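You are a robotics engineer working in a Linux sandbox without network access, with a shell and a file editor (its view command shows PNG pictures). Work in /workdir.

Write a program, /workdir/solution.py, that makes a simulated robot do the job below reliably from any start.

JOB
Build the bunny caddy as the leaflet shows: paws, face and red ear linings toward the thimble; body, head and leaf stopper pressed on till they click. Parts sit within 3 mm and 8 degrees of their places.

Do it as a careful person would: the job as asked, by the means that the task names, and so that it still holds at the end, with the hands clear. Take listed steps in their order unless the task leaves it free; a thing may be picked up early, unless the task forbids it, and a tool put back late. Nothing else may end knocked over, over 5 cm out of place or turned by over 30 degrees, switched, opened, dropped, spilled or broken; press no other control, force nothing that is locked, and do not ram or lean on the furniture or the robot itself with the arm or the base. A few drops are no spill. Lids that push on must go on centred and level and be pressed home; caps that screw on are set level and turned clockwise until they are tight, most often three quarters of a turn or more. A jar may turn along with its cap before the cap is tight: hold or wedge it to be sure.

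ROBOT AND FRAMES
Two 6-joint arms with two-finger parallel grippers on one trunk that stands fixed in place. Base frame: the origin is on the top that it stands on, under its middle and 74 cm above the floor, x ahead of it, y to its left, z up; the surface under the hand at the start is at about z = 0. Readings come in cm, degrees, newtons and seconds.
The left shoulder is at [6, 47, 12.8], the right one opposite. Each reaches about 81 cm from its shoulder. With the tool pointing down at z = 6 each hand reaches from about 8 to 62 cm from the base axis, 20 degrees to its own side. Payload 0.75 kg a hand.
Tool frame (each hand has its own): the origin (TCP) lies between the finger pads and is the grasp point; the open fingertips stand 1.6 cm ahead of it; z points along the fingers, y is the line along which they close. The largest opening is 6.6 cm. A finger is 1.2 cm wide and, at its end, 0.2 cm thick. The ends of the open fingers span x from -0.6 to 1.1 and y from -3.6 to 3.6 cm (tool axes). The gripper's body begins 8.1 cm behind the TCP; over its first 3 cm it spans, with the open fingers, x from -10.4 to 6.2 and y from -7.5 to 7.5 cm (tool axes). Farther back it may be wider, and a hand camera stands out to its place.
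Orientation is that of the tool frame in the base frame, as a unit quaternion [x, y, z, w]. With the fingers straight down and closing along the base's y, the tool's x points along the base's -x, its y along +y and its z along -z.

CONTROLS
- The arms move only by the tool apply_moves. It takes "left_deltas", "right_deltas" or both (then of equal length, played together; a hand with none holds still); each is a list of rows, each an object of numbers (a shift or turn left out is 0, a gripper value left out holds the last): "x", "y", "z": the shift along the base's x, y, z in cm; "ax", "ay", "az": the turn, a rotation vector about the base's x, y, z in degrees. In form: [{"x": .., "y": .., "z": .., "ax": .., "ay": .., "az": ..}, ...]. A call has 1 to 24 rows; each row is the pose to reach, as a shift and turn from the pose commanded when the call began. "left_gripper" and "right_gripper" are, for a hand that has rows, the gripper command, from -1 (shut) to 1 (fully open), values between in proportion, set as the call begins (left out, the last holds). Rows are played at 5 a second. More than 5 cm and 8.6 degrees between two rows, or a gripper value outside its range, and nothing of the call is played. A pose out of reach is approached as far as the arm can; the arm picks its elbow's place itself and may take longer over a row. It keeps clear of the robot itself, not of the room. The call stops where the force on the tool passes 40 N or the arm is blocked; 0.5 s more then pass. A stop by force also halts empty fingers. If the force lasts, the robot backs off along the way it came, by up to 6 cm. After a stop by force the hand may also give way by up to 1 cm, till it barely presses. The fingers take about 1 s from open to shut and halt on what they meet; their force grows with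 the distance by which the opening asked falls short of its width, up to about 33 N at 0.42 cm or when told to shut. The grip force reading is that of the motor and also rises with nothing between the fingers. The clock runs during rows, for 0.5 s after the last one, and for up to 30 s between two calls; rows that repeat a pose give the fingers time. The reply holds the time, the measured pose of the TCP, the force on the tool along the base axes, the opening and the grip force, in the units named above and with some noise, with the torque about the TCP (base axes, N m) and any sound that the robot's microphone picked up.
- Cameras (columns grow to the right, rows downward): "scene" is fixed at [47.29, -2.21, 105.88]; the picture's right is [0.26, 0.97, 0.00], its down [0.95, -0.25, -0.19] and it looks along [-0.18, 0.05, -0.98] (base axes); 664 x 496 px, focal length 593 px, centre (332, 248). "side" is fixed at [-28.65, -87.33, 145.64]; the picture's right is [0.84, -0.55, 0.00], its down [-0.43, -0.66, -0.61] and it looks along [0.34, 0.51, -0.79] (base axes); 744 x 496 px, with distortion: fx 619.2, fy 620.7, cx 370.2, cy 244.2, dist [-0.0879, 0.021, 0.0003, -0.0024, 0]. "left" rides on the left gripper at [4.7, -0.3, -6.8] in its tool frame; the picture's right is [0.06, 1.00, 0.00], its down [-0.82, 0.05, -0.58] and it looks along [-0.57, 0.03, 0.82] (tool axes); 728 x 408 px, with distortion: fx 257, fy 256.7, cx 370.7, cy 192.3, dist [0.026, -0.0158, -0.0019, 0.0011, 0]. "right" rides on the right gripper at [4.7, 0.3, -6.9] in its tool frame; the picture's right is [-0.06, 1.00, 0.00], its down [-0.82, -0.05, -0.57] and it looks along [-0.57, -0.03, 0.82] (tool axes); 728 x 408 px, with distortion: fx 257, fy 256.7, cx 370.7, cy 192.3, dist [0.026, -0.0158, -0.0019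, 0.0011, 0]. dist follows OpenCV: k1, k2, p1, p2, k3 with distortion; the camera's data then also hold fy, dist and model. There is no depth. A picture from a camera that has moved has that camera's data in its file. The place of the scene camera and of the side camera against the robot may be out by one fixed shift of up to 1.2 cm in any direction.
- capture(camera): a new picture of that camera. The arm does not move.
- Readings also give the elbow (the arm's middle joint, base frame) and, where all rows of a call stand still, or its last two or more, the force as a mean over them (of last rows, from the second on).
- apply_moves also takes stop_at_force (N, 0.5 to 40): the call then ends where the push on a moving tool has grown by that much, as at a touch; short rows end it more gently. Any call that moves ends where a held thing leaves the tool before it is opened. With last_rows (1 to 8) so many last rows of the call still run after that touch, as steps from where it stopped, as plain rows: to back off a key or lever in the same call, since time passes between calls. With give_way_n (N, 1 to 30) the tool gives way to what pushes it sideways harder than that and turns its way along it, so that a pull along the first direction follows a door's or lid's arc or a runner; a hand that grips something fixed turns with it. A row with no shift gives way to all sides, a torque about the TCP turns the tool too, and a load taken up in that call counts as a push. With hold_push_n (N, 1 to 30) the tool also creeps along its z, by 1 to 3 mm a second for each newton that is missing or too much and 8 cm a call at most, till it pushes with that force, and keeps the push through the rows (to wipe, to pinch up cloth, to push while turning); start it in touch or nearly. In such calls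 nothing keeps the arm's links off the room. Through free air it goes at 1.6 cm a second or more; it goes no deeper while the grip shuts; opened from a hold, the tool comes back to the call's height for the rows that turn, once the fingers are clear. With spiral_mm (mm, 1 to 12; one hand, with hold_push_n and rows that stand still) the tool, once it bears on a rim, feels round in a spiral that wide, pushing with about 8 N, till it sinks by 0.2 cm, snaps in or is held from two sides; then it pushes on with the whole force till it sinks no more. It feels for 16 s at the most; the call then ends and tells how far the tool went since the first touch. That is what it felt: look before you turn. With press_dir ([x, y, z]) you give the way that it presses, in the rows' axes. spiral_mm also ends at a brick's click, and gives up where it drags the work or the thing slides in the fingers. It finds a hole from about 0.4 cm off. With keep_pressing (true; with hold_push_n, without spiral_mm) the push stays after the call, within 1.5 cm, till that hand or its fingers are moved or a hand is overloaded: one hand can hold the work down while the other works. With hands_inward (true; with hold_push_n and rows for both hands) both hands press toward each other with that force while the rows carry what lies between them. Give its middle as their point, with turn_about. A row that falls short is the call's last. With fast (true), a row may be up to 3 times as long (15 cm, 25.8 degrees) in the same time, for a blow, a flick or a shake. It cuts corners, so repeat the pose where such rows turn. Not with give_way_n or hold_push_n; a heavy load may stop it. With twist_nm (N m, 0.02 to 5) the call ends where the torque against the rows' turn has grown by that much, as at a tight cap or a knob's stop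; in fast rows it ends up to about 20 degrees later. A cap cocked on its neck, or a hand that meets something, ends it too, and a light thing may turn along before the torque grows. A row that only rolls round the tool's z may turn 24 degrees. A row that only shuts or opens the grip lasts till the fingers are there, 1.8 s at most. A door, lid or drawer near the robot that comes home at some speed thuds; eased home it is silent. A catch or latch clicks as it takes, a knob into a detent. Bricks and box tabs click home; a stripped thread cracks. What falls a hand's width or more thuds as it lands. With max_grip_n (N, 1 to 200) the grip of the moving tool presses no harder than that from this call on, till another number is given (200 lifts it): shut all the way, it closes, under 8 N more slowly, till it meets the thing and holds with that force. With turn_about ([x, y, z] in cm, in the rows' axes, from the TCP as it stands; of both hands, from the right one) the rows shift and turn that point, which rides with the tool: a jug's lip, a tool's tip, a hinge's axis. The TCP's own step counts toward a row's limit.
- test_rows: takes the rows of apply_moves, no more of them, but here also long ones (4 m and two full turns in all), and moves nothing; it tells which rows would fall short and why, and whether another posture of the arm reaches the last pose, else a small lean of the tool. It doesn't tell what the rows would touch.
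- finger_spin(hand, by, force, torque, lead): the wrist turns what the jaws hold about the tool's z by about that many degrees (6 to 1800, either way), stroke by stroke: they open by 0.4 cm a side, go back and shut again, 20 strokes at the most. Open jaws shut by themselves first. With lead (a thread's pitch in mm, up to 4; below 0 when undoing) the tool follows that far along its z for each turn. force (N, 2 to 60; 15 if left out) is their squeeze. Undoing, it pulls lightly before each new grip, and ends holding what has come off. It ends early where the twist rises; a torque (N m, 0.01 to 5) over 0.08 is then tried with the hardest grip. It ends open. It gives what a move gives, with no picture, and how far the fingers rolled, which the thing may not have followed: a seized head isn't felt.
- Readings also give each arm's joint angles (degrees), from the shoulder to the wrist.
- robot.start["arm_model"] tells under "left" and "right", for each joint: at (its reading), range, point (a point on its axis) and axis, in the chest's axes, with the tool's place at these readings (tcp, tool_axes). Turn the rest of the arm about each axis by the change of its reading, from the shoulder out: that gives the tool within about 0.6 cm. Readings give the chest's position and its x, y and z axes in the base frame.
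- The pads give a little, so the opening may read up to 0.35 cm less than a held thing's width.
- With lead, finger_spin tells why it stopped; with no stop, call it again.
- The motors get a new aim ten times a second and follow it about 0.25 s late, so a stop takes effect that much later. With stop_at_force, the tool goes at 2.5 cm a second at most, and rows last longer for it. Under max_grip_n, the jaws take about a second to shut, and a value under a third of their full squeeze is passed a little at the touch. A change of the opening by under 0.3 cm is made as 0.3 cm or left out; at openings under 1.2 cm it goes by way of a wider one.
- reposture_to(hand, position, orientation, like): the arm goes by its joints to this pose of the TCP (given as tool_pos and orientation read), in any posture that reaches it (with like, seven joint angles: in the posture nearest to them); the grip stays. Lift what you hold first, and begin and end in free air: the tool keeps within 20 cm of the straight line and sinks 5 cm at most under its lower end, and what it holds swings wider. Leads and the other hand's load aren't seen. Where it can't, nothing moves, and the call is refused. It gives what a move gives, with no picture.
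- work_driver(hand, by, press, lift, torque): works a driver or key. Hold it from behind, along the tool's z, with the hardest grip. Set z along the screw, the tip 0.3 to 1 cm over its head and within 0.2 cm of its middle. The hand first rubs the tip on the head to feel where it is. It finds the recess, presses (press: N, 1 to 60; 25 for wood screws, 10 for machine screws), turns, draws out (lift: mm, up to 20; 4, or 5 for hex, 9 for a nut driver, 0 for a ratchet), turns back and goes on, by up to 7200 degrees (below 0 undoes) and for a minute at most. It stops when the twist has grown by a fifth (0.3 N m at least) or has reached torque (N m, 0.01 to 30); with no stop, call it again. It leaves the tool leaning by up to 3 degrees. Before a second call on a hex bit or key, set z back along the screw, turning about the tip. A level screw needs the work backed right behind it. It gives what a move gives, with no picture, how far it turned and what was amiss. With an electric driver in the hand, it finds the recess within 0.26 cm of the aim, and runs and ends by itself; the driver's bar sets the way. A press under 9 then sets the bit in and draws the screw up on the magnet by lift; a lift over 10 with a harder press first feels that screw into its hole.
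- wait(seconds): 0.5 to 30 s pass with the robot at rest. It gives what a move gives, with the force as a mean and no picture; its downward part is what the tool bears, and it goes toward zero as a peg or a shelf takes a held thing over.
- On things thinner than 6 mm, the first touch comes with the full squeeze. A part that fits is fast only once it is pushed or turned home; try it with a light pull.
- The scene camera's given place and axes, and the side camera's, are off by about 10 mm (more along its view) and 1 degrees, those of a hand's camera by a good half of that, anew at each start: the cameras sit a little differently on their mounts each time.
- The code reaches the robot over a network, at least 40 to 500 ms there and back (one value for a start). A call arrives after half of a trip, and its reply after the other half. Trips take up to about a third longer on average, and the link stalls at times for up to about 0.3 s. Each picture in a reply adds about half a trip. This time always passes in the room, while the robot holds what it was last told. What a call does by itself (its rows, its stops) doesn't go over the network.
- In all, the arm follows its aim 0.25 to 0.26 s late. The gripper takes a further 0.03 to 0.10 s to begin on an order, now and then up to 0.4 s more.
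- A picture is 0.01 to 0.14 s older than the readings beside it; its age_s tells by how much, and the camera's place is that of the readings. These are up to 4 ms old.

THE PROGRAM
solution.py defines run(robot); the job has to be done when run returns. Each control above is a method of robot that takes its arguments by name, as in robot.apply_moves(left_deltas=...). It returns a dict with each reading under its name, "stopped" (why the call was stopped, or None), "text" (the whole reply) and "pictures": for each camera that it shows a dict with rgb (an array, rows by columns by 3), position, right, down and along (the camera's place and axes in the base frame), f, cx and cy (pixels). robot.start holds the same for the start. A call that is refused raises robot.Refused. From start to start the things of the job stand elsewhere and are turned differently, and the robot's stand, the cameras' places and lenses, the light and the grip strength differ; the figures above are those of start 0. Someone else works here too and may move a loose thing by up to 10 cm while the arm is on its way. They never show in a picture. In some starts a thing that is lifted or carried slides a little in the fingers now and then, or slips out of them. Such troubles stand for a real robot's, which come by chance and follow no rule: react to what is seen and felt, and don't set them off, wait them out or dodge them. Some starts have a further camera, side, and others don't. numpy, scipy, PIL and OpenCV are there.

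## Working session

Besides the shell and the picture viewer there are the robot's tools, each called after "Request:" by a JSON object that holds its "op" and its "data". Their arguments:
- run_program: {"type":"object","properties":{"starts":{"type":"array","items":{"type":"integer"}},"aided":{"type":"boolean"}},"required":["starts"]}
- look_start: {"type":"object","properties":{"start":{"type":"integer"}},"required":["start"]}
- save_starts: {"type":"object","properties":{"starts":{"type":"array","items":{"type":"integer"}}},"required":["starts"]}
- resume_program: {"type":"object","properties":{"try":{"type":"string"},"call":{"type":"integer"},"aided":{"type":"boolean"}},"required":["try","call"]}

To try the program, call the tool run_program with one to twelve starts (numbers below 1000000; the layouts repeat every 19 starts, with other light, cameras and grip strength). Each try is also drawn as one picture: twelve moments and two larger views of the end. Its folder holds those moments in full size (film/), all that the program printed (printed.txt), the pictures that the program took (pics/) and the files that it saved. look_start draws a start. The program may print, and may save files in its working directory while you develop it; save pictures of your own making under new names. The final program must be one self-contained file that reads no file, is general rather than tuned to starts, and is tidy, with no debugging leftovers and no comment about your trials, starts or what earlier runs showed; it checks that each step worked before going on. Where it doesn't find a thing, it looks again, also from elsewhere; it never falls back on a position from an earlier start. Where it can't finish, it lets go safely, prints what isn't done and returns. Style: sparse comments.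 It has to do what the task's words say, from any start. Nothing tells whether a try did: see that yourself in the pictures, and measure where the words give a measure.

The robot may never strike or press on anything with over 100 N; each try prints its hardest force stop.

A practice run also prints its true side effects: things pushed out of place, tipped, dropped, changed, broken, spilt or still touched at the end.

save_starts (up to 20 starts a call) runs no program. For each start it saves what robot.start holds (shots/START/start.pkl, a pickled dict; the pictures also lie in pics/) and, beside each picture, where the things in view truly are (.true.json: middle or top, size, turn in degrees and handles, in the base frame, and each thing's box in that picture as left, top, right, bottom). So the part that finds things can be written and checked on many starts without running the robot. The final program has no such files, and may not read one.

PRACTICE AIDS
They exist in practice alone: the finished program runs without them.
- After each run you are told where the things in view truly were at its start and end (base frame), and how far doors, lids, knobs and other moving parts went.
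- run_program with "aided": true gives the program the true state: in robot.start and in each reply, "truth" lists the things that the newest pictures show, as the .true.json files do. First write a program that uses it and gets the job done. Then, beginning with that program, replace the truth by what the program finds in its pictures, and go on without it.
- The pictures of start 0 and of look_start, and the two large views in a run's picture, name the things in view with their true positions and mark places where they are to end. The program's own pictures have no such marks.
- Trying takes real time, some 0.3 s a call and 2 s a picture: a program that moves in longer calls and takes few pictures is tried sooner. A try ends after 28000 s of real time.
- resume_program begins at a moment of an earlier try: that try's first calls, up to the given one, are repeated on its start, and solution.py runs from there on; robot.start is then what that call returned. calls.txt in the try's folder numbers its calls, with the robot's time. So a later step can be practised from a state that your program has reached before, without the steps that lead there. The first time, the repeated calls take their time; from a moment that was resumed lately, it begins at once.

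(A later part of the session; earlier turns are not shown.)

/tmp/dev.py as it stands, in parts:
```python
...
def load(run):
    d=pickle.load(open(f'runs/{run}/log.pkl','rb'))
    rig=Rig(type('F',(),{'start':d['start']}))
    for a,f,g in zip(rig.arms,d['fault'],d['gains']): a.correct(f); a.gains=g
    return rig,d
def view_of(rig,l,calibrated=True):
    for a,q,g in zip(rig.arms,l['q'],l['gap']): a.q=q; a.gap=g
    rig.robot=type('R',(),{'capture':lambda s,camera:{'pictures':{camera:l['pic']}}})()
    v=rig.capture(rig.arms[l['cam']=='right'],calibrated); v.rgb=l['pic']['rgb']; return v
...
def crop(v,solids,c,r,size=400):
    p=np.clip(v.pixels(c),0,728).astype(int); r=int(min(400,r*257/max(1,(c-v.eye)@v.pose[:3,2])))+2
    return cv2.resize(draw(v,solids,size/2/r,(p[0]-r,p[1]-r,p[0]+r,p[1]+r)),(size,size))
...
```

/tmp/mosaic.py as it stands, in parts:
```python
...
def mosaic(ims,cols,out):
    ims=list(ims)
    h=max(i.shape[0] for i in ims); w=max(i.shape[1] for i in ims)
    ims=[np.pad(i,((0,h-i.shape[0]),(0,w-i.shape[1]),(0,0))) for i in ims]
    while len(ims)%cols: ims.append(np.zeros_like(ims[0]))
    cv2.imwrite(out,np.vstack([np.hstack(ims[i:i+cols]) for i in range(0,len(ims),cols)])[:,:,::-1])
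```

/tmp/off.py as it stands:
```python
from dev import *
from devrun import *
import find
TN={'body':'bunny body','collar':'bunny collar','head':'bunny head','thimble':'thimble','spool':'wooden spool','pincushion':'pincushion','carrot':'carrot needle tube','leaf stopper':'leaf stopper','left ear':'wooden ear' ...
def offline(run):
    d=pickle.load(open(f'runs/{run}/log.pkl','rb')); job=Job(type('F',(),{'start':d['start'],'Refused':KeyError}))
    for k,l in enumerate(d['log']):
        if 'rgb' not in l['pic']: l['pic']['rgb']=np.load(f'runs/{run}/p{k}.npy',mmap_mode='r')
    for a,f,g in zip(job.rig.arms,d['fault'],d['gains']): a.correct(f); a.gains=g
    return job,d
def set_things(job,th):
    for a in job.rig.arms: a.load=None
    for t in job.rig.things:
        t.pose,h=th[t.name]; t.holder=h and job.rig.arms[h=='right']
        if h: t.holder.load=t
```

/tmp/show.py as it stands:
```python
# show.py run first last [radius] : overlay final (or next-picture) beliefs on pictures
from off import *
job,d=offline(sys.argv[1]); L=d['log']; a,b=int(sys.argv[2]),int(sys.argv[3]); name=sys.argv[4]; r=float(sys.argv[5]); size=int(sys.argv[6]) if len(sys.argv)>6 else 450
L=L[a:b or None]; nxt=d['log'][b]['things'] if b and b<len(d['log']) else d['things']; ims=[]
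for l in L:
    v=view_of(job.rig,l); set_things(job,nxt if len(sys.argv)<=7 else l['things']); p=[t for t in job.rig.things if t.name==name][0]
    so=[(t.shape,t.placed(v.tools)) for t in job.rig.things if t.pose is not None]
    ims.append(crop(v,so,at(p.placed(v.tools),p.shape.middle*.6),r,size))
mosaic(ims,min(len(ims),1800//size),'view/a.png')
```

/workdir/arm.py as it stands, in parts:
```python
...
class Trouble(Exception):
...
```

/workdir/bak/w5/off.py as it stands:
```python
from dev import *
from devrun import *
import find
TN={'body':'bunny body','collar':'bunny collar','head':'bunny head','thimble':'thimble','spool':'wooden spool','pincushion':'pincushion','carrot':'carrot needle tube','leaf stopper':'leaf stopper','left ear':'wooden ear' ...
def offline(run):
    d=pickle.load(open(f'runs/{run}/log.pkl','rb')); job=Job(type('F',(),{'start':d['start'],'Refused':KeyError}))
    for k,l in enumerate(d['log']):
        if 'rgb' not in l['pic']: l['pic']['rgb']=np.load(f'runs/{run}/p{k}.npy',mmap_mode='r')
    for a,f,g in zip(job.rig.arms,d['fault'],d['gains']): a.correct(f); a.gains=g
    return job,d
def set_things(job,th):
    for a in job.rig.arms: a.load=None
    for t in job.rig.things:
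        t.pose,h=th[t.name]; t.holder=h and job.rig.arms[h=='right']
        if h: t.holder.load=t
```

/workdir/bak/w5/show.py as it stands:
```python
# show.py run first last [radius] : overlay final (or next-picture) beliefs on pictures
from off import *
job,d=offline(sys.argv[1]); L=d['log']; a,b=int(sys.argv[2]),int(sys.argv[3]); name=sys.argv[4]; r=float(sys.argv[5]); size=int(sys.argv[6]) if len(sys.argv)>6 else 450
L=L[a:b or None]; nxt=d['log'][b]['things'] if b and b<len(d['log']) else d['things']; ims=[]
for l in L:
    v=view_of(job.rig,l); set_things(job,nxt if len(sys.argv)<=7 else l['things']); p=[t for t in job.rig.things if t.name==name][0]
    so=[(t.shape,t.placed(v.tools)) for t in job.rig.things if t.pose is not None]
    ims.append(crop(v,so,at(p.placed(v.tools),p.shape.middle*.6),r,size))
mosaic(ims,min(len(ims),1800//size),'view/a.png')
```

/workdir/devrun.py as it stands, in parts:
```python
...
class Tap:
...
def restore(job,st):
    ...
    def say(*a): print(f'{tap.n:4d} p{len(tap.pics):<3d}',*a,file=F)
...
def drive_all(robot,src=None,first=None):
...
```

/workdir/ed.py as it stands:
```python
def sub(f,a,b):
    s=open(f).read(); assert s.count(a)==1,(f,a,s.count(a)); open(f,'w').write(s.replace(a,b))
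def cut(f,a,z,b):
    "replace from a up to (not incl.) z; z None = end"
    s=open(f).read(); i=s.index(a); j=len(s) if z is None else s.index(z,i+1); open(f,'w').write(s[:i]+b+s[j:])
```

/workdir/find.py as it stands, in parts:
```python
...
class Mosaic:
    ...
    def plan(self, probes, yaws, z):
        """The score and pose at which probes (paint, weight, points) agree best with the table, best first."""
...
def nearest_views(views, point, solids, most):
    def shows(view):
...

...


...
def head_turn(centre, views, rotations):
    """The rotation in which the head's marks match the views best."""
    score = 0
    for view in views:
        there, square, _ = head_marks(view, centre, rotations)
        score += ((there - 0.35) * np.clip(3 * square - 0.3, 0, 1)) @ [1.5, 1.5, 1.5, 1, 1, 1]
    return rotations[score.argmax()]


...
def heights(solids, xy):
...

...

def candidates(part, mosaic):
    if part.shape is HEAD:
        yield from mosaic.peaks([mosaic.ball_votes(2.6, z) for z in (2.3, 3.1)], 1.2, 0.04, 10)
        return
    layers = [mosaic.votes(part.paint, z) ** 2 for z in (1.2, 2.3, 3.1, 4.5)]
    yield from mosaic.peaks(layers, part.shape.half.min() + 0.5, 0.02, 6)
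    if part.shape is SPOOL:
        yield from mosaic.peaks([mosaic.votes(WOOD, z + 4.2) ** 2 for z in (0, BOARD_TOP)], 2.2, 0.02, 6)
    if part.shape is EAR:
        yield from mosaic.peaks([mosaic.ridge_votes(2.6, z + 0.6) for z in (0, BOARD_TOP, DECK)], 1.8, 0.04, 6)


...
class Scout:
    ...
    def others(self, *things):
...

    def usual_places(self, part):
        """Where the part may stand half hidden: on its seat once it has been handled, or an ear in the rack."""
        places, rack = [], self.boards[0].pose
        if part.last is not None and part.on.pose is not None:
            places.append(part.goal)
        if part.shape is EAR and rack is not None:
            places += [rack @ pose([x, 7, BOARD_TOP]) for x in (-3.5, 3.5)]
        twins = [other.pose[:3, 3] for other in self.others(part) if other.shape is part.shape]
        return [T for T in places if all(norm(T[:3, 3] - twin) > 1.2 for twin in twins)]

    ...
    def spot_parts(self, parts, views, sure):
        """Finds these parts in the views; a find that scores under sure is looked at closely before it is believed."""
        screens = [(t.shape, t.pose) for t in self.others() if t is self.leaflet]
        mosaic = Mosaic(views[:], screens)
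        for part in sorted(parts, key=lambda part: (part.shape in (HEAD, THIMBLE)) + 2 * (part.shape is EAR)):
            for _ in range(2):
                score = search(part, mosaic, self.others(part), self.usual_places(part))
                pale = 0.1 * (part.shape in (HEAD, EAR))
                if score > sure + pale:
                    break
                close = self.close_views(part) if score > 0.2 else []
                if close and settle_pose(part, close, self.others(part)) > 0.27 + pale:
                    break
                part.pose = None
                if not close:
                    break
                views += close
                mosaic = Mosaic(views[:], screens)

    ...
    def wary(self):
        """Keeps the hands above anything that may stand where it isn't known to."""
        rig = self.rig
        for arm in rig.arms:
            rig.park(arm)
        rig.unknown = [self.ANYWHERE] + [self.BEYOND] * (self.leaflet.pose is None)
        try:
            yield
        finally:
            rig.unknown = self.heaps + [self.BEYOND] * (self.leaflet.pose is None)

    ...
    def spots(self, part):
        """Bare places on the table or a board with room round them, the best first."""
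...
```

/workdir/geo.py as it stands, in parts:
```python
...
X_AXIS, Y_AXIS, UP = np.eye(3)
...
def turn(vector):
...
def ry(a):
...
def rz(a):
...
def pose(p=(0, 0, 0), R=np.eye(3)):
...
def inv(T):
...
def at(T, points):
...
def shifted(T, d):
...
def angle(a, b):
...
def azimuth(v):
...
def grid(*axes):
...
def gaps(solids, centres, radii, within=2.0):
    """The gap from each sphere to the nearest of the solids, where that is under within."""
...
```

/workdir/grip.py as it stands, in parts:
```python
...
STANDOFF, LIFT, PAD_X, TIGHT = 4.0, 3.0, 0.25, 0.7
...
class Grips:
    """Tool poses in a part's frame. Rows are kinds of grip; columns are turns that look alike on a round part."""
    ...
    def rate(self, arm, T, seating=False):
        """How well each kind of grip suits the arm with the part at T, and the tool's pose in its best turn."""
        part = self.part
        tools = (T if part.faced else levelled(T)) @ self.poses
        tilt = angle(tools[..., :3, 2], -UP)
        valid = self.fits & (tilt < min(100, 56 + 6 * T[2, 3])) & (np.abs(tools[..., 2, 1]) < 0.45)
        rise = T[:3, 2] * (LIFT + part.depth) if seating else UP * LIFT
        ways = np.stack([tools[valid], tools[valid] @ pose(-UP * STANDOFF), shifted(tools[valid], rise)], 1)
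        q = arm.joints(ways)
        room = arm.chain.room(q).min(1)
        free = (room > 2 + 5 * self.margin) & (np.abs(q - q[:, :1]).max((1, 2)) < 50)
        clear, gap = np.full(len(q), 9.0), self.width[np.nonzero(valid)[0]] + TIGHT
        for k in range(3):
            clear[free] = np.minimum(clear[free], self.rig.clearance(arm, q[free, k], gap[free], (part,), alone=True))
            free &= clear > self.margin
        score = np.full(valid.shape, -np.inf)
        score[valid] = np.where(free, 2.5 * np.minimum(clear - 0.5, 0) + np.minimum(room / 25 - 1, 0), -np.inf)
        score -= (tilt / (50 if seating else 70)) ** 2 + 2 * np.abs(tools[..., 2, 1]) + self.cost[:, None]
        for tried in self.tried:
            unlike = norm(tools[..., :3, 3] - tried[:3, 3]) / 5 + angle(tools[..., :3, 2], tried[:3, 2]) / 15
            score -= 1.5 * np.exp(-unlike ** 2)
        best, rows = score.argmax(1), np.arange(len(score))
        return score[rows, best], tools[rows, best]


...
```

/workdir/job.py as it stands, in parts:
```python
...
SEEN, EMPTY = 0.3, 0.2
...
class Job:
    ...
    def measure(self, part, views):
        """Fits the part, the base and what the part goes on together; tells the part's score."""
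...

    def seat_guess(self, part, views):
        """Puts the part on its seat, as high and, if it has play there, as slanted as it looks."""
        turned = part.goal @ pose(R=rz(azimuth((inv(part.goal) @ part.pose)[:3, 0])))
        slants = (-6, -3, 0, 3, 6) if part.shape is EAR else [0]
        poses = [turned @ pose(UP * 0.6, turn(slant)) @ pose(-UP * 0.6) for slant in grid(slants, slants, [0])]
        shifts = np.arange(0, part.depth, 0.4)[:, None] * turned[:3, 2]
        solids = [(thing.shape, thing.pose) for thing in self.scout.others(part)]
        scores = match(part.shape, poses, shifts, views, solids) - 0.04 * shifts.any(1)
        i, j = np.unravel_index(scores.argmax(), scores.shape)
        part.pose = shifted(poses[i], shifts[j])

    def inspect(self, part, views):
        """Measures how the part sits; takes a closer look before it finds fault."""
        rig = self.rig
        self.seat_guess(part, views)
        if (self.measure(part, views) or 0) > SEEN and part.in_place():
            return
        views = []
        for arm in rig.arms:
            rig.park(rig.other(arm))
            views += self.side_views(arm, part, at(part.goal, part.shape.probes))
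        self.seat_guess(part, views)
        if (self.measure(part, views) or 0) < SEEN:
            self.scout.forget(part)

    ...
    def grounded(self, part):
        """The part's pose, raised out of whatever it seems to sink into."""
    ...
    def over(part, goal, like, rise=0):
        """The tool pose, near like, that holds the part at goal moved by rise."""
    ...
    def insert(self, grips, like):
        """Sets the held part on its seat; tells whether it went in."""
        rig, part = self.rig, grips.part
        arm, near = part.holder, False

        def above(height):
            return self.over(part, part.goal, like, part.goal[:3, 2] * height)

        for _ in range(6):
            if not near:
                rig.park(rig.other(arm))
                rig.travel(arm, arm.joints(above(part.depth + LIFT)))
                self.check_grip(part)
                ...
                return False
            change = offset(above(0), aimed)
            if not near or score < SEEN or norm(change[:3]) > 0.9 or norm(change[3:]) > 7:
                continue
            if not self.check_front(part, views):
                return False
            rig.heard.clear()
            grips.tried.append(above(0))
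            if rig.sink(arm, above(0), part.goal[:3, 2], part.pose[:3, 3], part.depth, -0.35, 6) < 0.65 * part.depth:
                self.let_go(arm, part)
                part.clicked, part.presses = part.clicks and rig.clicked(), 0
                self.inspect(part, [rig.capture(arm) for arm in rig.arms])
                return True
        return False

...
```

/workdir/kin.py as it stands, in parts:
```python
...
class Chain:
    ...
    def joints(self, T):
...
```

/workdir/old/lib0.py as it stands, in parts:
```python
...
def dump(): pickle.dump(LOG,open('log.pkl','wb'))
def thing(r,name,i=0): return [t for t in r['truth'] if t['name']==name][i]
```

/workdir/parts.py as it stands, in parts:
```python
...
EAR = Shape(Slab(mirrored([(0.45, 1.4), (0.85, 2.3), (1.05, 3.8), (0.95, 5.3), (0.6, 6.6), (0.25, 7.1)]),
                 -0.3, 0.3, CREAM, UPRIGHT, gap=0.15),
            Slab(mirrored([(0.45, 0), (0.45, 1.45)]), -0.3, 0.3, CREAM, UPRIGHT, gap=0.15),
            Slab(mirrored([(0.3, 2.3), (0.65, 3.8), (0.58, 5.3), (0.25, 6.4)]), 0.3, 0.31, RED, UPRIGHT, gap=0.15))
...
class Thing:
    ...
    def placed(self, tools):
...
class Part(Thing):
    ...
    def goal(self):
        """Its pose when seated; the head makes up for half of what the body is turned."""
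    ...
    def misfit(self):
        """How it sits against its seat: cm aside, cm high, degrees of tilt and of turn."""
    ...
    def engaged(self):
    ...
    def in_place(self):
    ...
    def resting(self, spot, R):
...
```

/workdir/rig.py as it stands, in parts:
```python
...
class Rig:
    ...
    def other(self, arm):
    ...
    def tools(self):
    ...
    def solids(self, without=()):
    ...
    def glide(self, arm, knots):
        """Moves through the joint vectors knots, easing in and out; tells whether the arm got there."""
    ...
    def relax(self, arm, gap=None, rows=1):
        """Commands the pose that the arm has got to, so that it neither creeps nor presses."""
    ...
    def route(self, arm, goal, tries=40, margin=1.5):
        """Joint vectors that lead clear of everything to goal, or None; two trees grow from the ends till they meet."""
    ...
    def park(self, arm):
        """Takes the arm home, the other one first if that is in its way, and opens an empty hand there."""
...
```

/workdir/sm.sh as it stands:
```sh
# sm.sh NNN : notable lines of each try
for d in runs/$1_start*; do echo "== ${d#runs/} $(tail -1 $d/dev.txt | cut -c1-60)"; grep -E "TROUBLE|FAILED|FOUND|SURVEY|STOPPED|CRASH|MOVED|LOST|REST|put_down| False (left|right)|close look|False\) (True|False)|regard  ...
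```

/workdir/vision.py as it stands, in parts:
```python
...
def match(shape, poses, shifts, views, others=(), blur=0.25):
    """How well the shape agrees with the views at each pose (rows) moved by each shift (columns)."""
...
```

```bash
cd /workdir && grep -h "sink mouth" runs/0{18,19,20,22}_start*/dev.txt | awk '{print $5,$7}' | sort -k1,1n -k2,2n | awk '{a[$1]=a[$1]" "$2} END{for(k in a) print k":"a[k]}'; OMP_NUM_THREADS=1 python show.py 022_start47 60 72 "right ear" 6 330 own 2>&1 | tail -1
```

```text
1.2: -0.02 0.05 0.41 0.41 0.44 0.46 0.47 0.47 0.49 0.50 0.51 0.52 0.52 0.54 0.54 0.54 0.54 0.55 0.55 0.55 0.56 0.56 0.57 0.58 0.58 0.59 0.60 0.60 0.60 0.61 0.62 0.62 0.67 0.67 0.79 0.84 0.86 0.86 0.86 0.88 0.90 0.90 1.01 1.02 1.04 1.04 1.06 1.10 1.12 1.12 1.13 1.15 1.16 1.18 1.22 1.23 1.25
0.9: 0.03 0.03 0.05 0.06 0.06 0.07 0.08 0.08 0.08 0.09 0.09 0.10 0.10 0.10 0.11 0.11 0.11 0.12 0.12 0.12 0.12 0.13 0.13 0.13 0.14 0.15 0.16 0.17 0.17
0.15: -0.42 -0.16 -0.14 -0.13 -0.12 -0.11 -0.10 -0.10 -0.10 -0.09 -0.09 -0.09 -0.08 -0.07 -0.06 -0.06 -0.06 -0.06 -0.06 -0.06 -0.05 -0.05 -0.04 -0.04 -0.03 -0.03 -0.03 -0.02 -0.02 -0.02 -0.02 -0.02 -0.02 -0.01 -0.01 -0.01 -0.01 -0.01 -0.01 -0.01 -0.01 -0.01 -0.01 -0.01 -0.01 -0.00 -0.00 -0.00 -0.00 -0.00 0.00 0.00 0.00 0.00 0.01 0.01 0.01 0.01 0.01 0.02 0.02 0.02 0.02 0.02 0.02 0.02 0.02 0.02 0.03 0.03 0.04 0.04 0.04 0.04 0.05 0.05 0.07 0.07 0.09 0.10 0.11 0.13 0.14 0.14 0.17 0.23 0.24 0.24 0.32 0.36 0.38 0.43
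1.5: -0.40 -0.39 -0.15 -0.01 -0.01 0.02 0.04 0.04 0.04 0.06 0.06 0.06 0.06 0.07 0.07 0.07 0.07 0.08 0.08 0.08 0.08 0.08 0.09 0.09 0.10 0.11 0.12 0.14 0.16 0.54 1.14 1.49 1.56
2.1: -0.14 -0.09 -0.08 -0.08 -0.06 -0.06 -0.06 -0.06 -0.06 -0.05 -0.05 -0.05 -0.03 -0.03 -0.03 -0.03 -0.03 -0.02 -0.02 -0.01 -0.01 -0.01 -0.00 0.00 0.00 0.02 0.02 0.04 0.05 0.06 0.07 0.07 1.20 1.85 1.87 1.88 1.93 1.97 4.15
1.6: -0.46 -0.38 -0.28 -0.03 -0.01 -0.01 -0.01 -0.00 -0.00 0.00 0.01 0.01 0.01 0.02 0.02 0.04 0.05 0.06 0.06 0.07 0.07 0.07 0.08 0.08 0.10 0.10 0.13 0.15 0.16 1.44 1.48 1.49 1.53
1.7: -0.18 -0.14 -0.08 -0.05 -0.02 0.05 0.09 0.10 0.12 0.12 0.13 0.13 0.14 0.14 0.15 0.16 0.16 0.16 0.17 0.17 0.17 0.17 0.17 0.17 0.19 0.19 0.19 0.19 0.20 0.20 0.21 0.23 0.85 1.38 1.62 1.63 1.63 1.65 1.76 3.33
1.25: -0.34 -0.30 -0.24 -0.19 -0.17 -0.17 -0.16 -0.14 -0.10 -0.10 -0.09 -0.08 -0.08 -0.06 -0.06 -0.06 -0.05 -0.05 -0.05 -0.05 -0.05 -0.04 -0.04 -0.04 -0.04 -0.04 -0.03 -0.03 -0.03 -0.03 -0.03 -0.03 -0.02 -0.02 -0.01 -0.01 -0.01 -0.01 -0.00 -0.00 -0.00 0.01 0.01 0.01 0.02 0.02 0.02 0.03 0.04 0.05 0.05 0.05 0.06 0.06 0.06 0.08 0.09 0.12 0.14 0.59 0.78 0.80 0.87 0.87 0.89 0.90 0.90 0.92 1.00 1.02 1.03 1.08 1.09 1.12 1.16 1.27 1.28
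0.65: -0.02 -0.01 0.01 0.01 0.02 0.03 0.03 0.05 0.06 0.06 0.07 0.07 0.07 0.08 0.08 0.09 0.09 0.11 0.12 0.12 0.13 0.13 0.13 0.16 0.17 0.17 0.19 0.26 0.34 0.50 0.52 0.55 0.55 0.58 0.59 0.70
0.2: -0.65 -0.55 -0.40 -0.10 -0.07 -0.06 -0.05 -0.04 -0.02 -0.02 -0.01 -0.01 -0.01 -0.01 0.00 0.00 0.00 0.02 0.02 0.02 0.02 0.03 0.03 0.03 0.04 0.04 0.05 0.06 0.06 0.07 0.08 0.08 0.08 0.09 0.09 0.09 0.10 0.10 0.10 0.15 0.20 0.23 0.32 0.43
4.9: -0.07 -0.04 -0.02 -0.00 0.00 0.00 0.01 0.03 0.04 0.04 0.04 0.05 0.05 0.05 0.05 0.06 0.06 0.07 0.07 0.07 0.09 0.09 0.09 0.10 0.10 1.31 1.33 2.21 2.57 4.85 5.05
```

```bash
cd /workdir && cat at.py; OMP_NUM_THREADS=1 python at.py 022_start47 63 72 29.5 2.5 15 6 440
```

```text
# at.py run first last x y z radius size : raw crops round a point
from off import *
job,d=offline(sys.argv[1]); c=np.array(list(map(float,sys.argv[4:7]))); ims=[]; size=int(sys.argv[8])
for k in range(int(sys.argv[2]),min(int(sys.argv[3]),len(d['log']))):
    v=view_of(job.rig,d['log'][k])
    if v.shows(c[None])[0]:
        im=np.ascontiguousarray(crop(v,[],c,float(sys.argv[7]),size)); cv2.putText(im,f'p{k} {norm(v.eye-c):.0f}',(3,12),0,.45,(255,255,0)); ims.append(im)
n=1800//size; mosaic(ims[:2*n],min(n,len(ims)),'view/a.png')
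```

View /workdir/view/a.png

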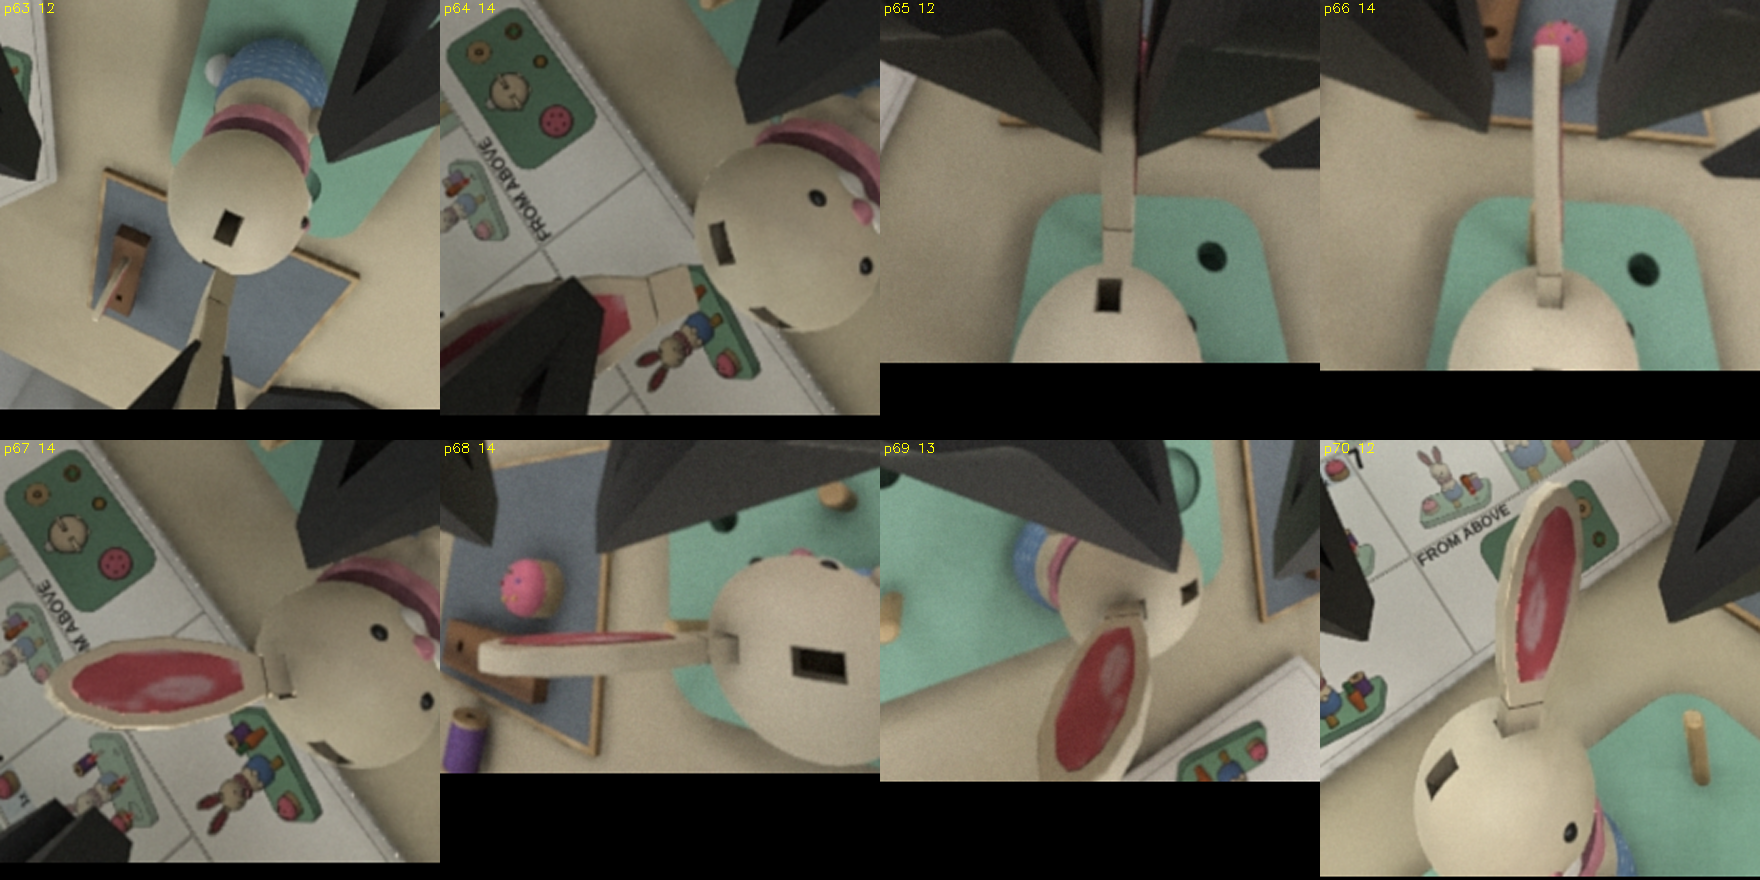

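```bash
cd /workdir && mkdir -p bak/w8 && cp geo.py kin.py parts.py vision.py arm.py rig.py calib.py find.py grip.py job.py main.py bak/w8/ && cat ed.py && cat > e1.py <<'E'
from ed import *
cut('job.py','    def seat_guess(self','    def inspect(self','')
sub('job.py','''        rig = self.rig
        self.seat_guess(part, views)
        if (self.measure''','''        rig = self.rig
        part.pose = seat_guess(part, views, self.scout.others(part))
        if (self.measure''')
sub('job.py','''        self.seat_guess(part, views)
        if (self.measure(part, views) or 0) < SEEN''','''        part.pose = seat_guess(part, views, self.scout.others(part))
        if (self.measure(part, views) or 0) < SEEN''')
sub('find.py','''def candidates(part, mosaic):''','''def seat_guess(part, views, others):
    """The part's pose on its seat, as high and, if it has play there, as slanted as it looks."""
    turned = part.goal @ pose(R=rz(0 if part.pose is None else azimuth((inv(part.goal) @ part.pose)[:3, 0])))
    outward = np.sign(part.seat[0, 3]) * np.arange(-6, 25, 3)
    slants = grid(np.arange(-6, 7, 3), outward, [0]) if part.shape is EAR else np.zeros((1, 3))
    poses = [turned @ pose(UP * 0.6, turn(slant)) @ pose(-UP * 0.6) for slant in slants]
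    shifts = np.arange(0, part.depth, 0.4)[:, None] * turned[:3, 2]
    scores = match(part.shape, poses, shifts, views, [(thing.shape, thing.pose) for thing in others]) - 0.04 * shifts.any(1)
    i, j = np.unravel_index(scores.argmax(), scores.shape)
    return shifted(poses[i], shifts[j])


def candidates(part, mosaic):''')
sub('find.py','''    def usual_places(self, part):''','''    def usual_places(self, part, views):''')
sub('find.py','''            places.append(part.goal)
''','''            seen = nearest_views(views, at(part.goal, part.shape.middle), self.rig.solids((part,)), 3)
            places.append(seat_guess(part, seen, self.others(part)))
''')
sub('find.py','self.usual_places(part))','self.usual_places(part, views))')
sub('job.py','''part.depth, -0.35, 6) < 0.65 * part.depth:''','''part.depth, -0.35, 6) < enough:''')
sub('job.py','''        arm, near = part.holder, False
''','''        arm, near, enough = part.holder, False, part.depth * (0.35 if part.shape is EAR else 0.65)
''')
sub('grip.py','''(np.abs(tools[..., 2, 1]) < 0.45)''','''(slant < 0.65)''')
sub('grip.py','''        tilt = angle(tools[..., :3, 2], -UP)
''','''        tilt, slant = angle(tools[..., :3, 2], -UP), np.abs(tools[..., 2, 1])
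''')
sub('grip.py','''+ 2 * np.abs(tools[..., 2, 1]) + self.cost''','''+ 2 * slant + 3 * (slant > 0.45) + self.cost''')
E
python e1.py && cat > t36.py <<'E'
# offline inspect of a part with pictures a..b
from off import *
run,name,a,b=sys.argv[1],sys.argv[2],int(sys.argv[3]),int(sys.argv[4])
job,d=offline(run); L=d['log']; set_things(job,L[a]['things']); p=[t for t in job.parts if t.name==name][0]
views=[view_of(job.rig,l) for l in L[a:b]]; p.pose=p.goal
t0=time.time(); p.pose=seat_guess(p,views,job.scout.others(p)); print(p.misfit(),time.time()-t0); print(job.measure(p,views),p.misfit(),p.engaged(),p.in_place())
g=Grips(job.rig,p); m=plan(g,job.grounded(p),job.scout.spots(p)); print(m and (m.arm.name,m.score,m.seating))
E
export OMP_NUM_THREADS=1; python t36.py 022_start47 "right ear" 66 68; python t36.py 022_start47 "right ear" 68 72
```

```text
def sub(f,a,b):
    s=open(f).read(); assert s.count(a)==1,(f,a,s.count(a)); open(f,'w').write(s.replace(a,b))
def cut(f,a,z,b):
    "replace from a up to (not incl.) z; z None = end"
    s=open(f).read(); i=s.index(a); j=len(s) if z is None else s.index(z,i+1); open(f,'w').write(s[:i]+b+s[j:])
[ 0.16  0.02 15.3   0.4 ] 0.3885824680328369
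0.4782564914797677 [ 0.14  0.57 16.8   1.17] True False
('left', np.float64(-1.433745202007552), True)
[ 0.17  0.02 16.16  0.81] 0.7889454364776611
0.34846759402920846 [ 0.04  0.57 15.26  1.07] True False
('left', np.float64(-1.3751875350781113), True)
```

```bash
cd /workdir && export OMP_NUM_THREADS=1; sed -i 's/    return rotations\[score.argmax()\]/    return rotations[np.argmax(score)]/' find.py; cat t27.py; cat > t37.py <<'E'
# overlay a part's pose (as of picture k2) on pictures ks
from off import *
ims=[]
for run,name,ks,k2 in eval(sys.argv[1]):
    job,d=offline(run); L=d['log']
    set_things(job,L[k2]['things']); p=[t for t in job.parts if t.name==name][0]
    for k in ks:
        v=view_of(job.rig,L[k]); ims.append(crop(v,[(p.shape,p.pose)],at(p.pose,p.shape.middle),7,440))
mosaic(ims,4,'view/a.png')
E
python - <<'E'
import pickle
d=pickle.load(open('runs/022_start47/log.pkl','rb'))
print([(k,l['n'],l['things']['right ear'][0][:3,3].round(1)) for k,l in enumerate(d['log']) if k in range(122,128) or k in range(152,158) if l['things']['right ear'][0] is not None])
E
python t37.py "[('022_start47','right ear',(123,124),124),('022_start47','right ear',(153,154),154)]"
```

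```text
from off import *
ims=[]
for run,name,ks,k2,r in eval(sys.argv[1]):
    job,d=offline(run); rig=job.rig; set_things(job,d['log'][k2]['things'] if k2 else d['things']); p=[t for t in rig.things if t.name==name][0]
    for k in ks:
        v=view_of(rig,d['log'][k]); so=[(t.shape,t.placed(v.tools)) for t in rig.things if t.pose is not None]
        ims.append(crop(v,so,at(p.placed(v.tools),p.shape.middle),r,330))
mosaic(ims,min(len(ims),5),'view/a.png')
[(123, 499, array([16.6, 38.5,  1.3])), (124, 502, array([16.6, 38.5,  1.3])), (152, 579, array([ 14.8, -42.8,   0.9])), (153, 583, array([ 29.1, -36.3,  -0.2])), (154, 586, array([ 29.1, -36.3,  -0.2]))]
```

View /workdir/view/a.png

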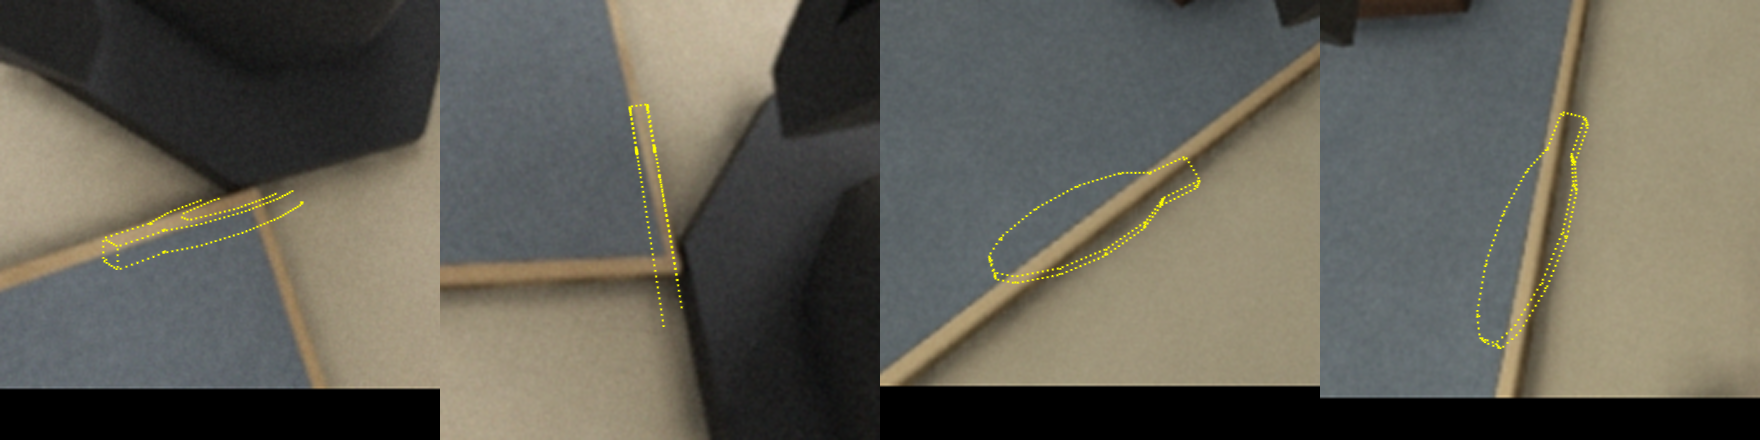

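```bash
cd /workdir && export OMP_NUM_THREADS=1; cat > t38.py <<'E'
# plan coverage for moved parts: t38.py seed n runs...
from off import *
rng=np.random.default_rng(int(sys.argv[1])); N=int(sys.argv[2]); fails=[]; tot=0; rest=0
for run in sys.argv[3:]:
    job,d=offline(run); restore(job,pickle.load(open(f'runs/{run}/ck.pkl','rb'))['ck']['survey']); sc=job.scout; rig=job.rig
    for a in rig.arms: a.q=a.home
    for p in job.parts:
        if p.pose is None: p.pose=p.goal; continue
        T0=p.pose; c0=at(T0,p.blob); k=0
        for _ in range(60):
            if k>=N: break
            a=rng.uniform(0,360); xy=c0[:2]+rng.uniform(4,10)*rz(a)[:2,0]
            R=rz(rng.uniform(0,360))@(T0[:3,:3] if p.shape is not EAR else ry(90)@rz(rng.choice([90,-90])))
            solids=rig.solids((p,))+rig.fixtures
            h=heights(solids,xy+grid(*[(-1.5,0,1.5)]*2))
            if np.ptp(h)>0.2 or h.max()>2.4 or xy[0]<3: continue
            T=p.resting(np.r_[xy,h.max()],R); pts=at(T,p.shape.cloud)
            if gaps(solids+sc.heaps,pts[pts[:,2]>h.max()+0.7] if p.shape is not EAR else pts+UP*0.7,0).min()<0.5: continue
            k+=1; tot+=1; p.pose=T; t0=time.time()
            g=Grips(rig,p); m=plan(g,job.grounded(p),sc.spots(p)); rest+=bool(m and not m.seating)
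            if m is None:
                near=sorted((round(float(gaps([(t.shape,t.pose)],pts[pts[:,2]>h.max()+0.3],0).min()),1),t.name) for t in sc.others(p))[:2]
                print(run,p.name,at(T,p.shape.middle).round(1),f'tilt {angle(T[:3,2],UP):.0f}',near,f'fix {gaps(rig.fixtures,pts,0).min():.1f} heap {gaps(sc.heaps,pts,0).min():.1f} {time.time()-t0:.0f}s',flush=True); fails.append((run,p.name,T))
        p.pose=p.goal
print('total',tot,'rest',rest,'fails',len(fails)); pickle.dump(fails,open(f'fails{sys.argv[1]}.pkl','wb'))
E
(timeout 560 python t38.py 1 3 022_start38 022_start42 022_start47 022_start48 022_start49 020_start16 020_start20 > o1.txt 2>&1 &); timeout 560 python t38.py 2 3 022_start50 022_start51 022_start52 022_start53 020_start24 020_start25 020_start26 > o2.txt 2>&1; sleep 5; cat o1.txt o2.txt
```

```text
022_start38 left ear [49.2 15.1  0.3] tilt 90 [(0.6, 'bunny board'), (1.3, 'leaflet')] fix 2.0 heap 2.0 12s
022_start42 left ear [37.7 28.4  1.1] tilt 90 [(0.4, 'bunny board'), (2.0, 'base')] fix 2.0 heap 2.0 12s
022_start48 right ear [31.6 27.1  1.1] tilt 90 [(0.4, 'bunny board'), (2.0, 'base')] fix 2.0 heap 2.0 10s
```

```bash
cd /workdir; cat o1.txt o2.txt; ps aux | grep t38 | head; ls fails*.pkl
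```

```text
022_start38 left ear [49.2 15.1  0.3] tilt 90 [(0.6, 'bunny board'), (1.3, 'leaflet')] fix 2.0 heap 2.0 12s
022_start42 left ear [37.7 28.4  1.1] tilt 90 [(0.4, 'bunny board'), (2.0, 'base')] fix 2.0 heap 2.0 12s
022_start48 right ear [31.6 27.1  1.1] tilt 90 [(0.4, 'bunny board'), (2.0, 'base')] fix 2.0 heap 2.0 10s
agent     9834  0.0  0.0   4320  2636 ?        S    00:01   0:00 grep t38ls: cannot access 'fails*.pkl': No such file or directory
```

```bash
cd /workdir && export OMP_NUM_THREADS=1; python - <<'E'
from ed import *
sub('t38.py',"        p.pose=p.goal\nprint('total'","        p.pose=p.goal\n    print('..',run,tot,rest,len(fails),flush=True); pickle.dump(fails,open(f'fails{sys.argv[1]}.pkl','wb'))\nprint('total'")
E
nohup python t38.py 1 2 022_start38 022_start42 022_start47 022_start48 022_start49 020_start16 020_start20 > o1.txt 2>&1 &
cd /workdir; export OMP_NUM_THREADS=1; nohup python t38.py 2 2 022_start50 022_start51 022_start52 022_start53 020_start24 020_start25 020_start26 > o2.txt 2>&1 &
sleep 420; cat o1.txt o2.txt
```

```text
.. 022_start38 20 10 0
.. 022_start42 40 15 0
.. 022_start47 60 21 0
.. 022_start48 80 24 0
.. 022_start49 100 31 0
020_start16 right ear [34.9 26.1  1.1] tilt 90 [(0.4, 'bunny board'), (2.0, 'base')] fix 2.0 heap 2.0 10s
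020_start16 left ear [42.  13.3  1.1] tilt 90 [(0.4, 'bunny board'), (2.0, 'base')] fix 2.0 heap 2.0 9s
.. 020_start16 120 35 2
.. 022_start50 20 7 0
.. 022_start51 40 12 0
.. 022_start52 60 16 0
.. 022_start53 80 25 0
020_start24 left ear [44.  34.3  0.3] tilt 90 [(0.6, 'bunny board'), (2.0, 'base')] fix 2.0 heap 2.0 10s
.. 020_start24 100 31 1
```

```bash
cd /workdir && cat > d3.py <<'E'
from devrun import *
def dropper(tap,job):
    rig=job.rig; seed=int(abs(tap.start['left_tool_pos'][0])*1000); rng=np.random.default_rng(seed); seen=set(); ins=job.insert
    def insert(grips,like):
        p=grips.part
        if p.name not in seen:
            seen.add(p.name)
            if p.shape is EAR or rng.random()<0.4:
                arm=p.holder; rig.park(rig.other(arm)); goal=arm.joints(job.over(p,p.goal,like,p.goal[:3,2]*(p.depth+LIFT)))
                knots=rig.route(arm,goal)
                if knots is not None:
                    K=np.array([arm.q,*knots]); s=rng.uniform(0.15,0.7)*(len(K)-1); i=int(s)
                    rig.glide(arm,[*K[1:i+1],K[i]+(s-i)*(K[i+1]-K[i])])
                    tap.say('DROP',p.name,at(p.placed(rig.tools()),p.shape.middle).round(1))
                    rig.relax(arm,min(arm.gap+1.5,6.6),rows=5); rig.relax(arm,0,rows=6)
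                    raise Trouble('dropped')
        return ins(grips,like)
    job.insert=insert
def run(robot): drive_all(robot,None,dropper)
E
pkill -f t38.py; cat o1.txt o2.txt | tail -5; ./b devrun.py d3.py; sed -i 's/TROUBLE|FAILED/TROUBLE|DROP|FAILED/' sm.sh; python -c "import solution"
```

```text
.. 022_start52 60 16 0
.. 022_start53 80 25 0
020_start24 left ear [44.  34.3  0.3] tilt 90 [(0.6, 'bunny board'), (2.0, 'base')] fix 2.0 heap 2.0 10s
.. 020_start24 100 31 1
.. 020_start25 120 36 1
```

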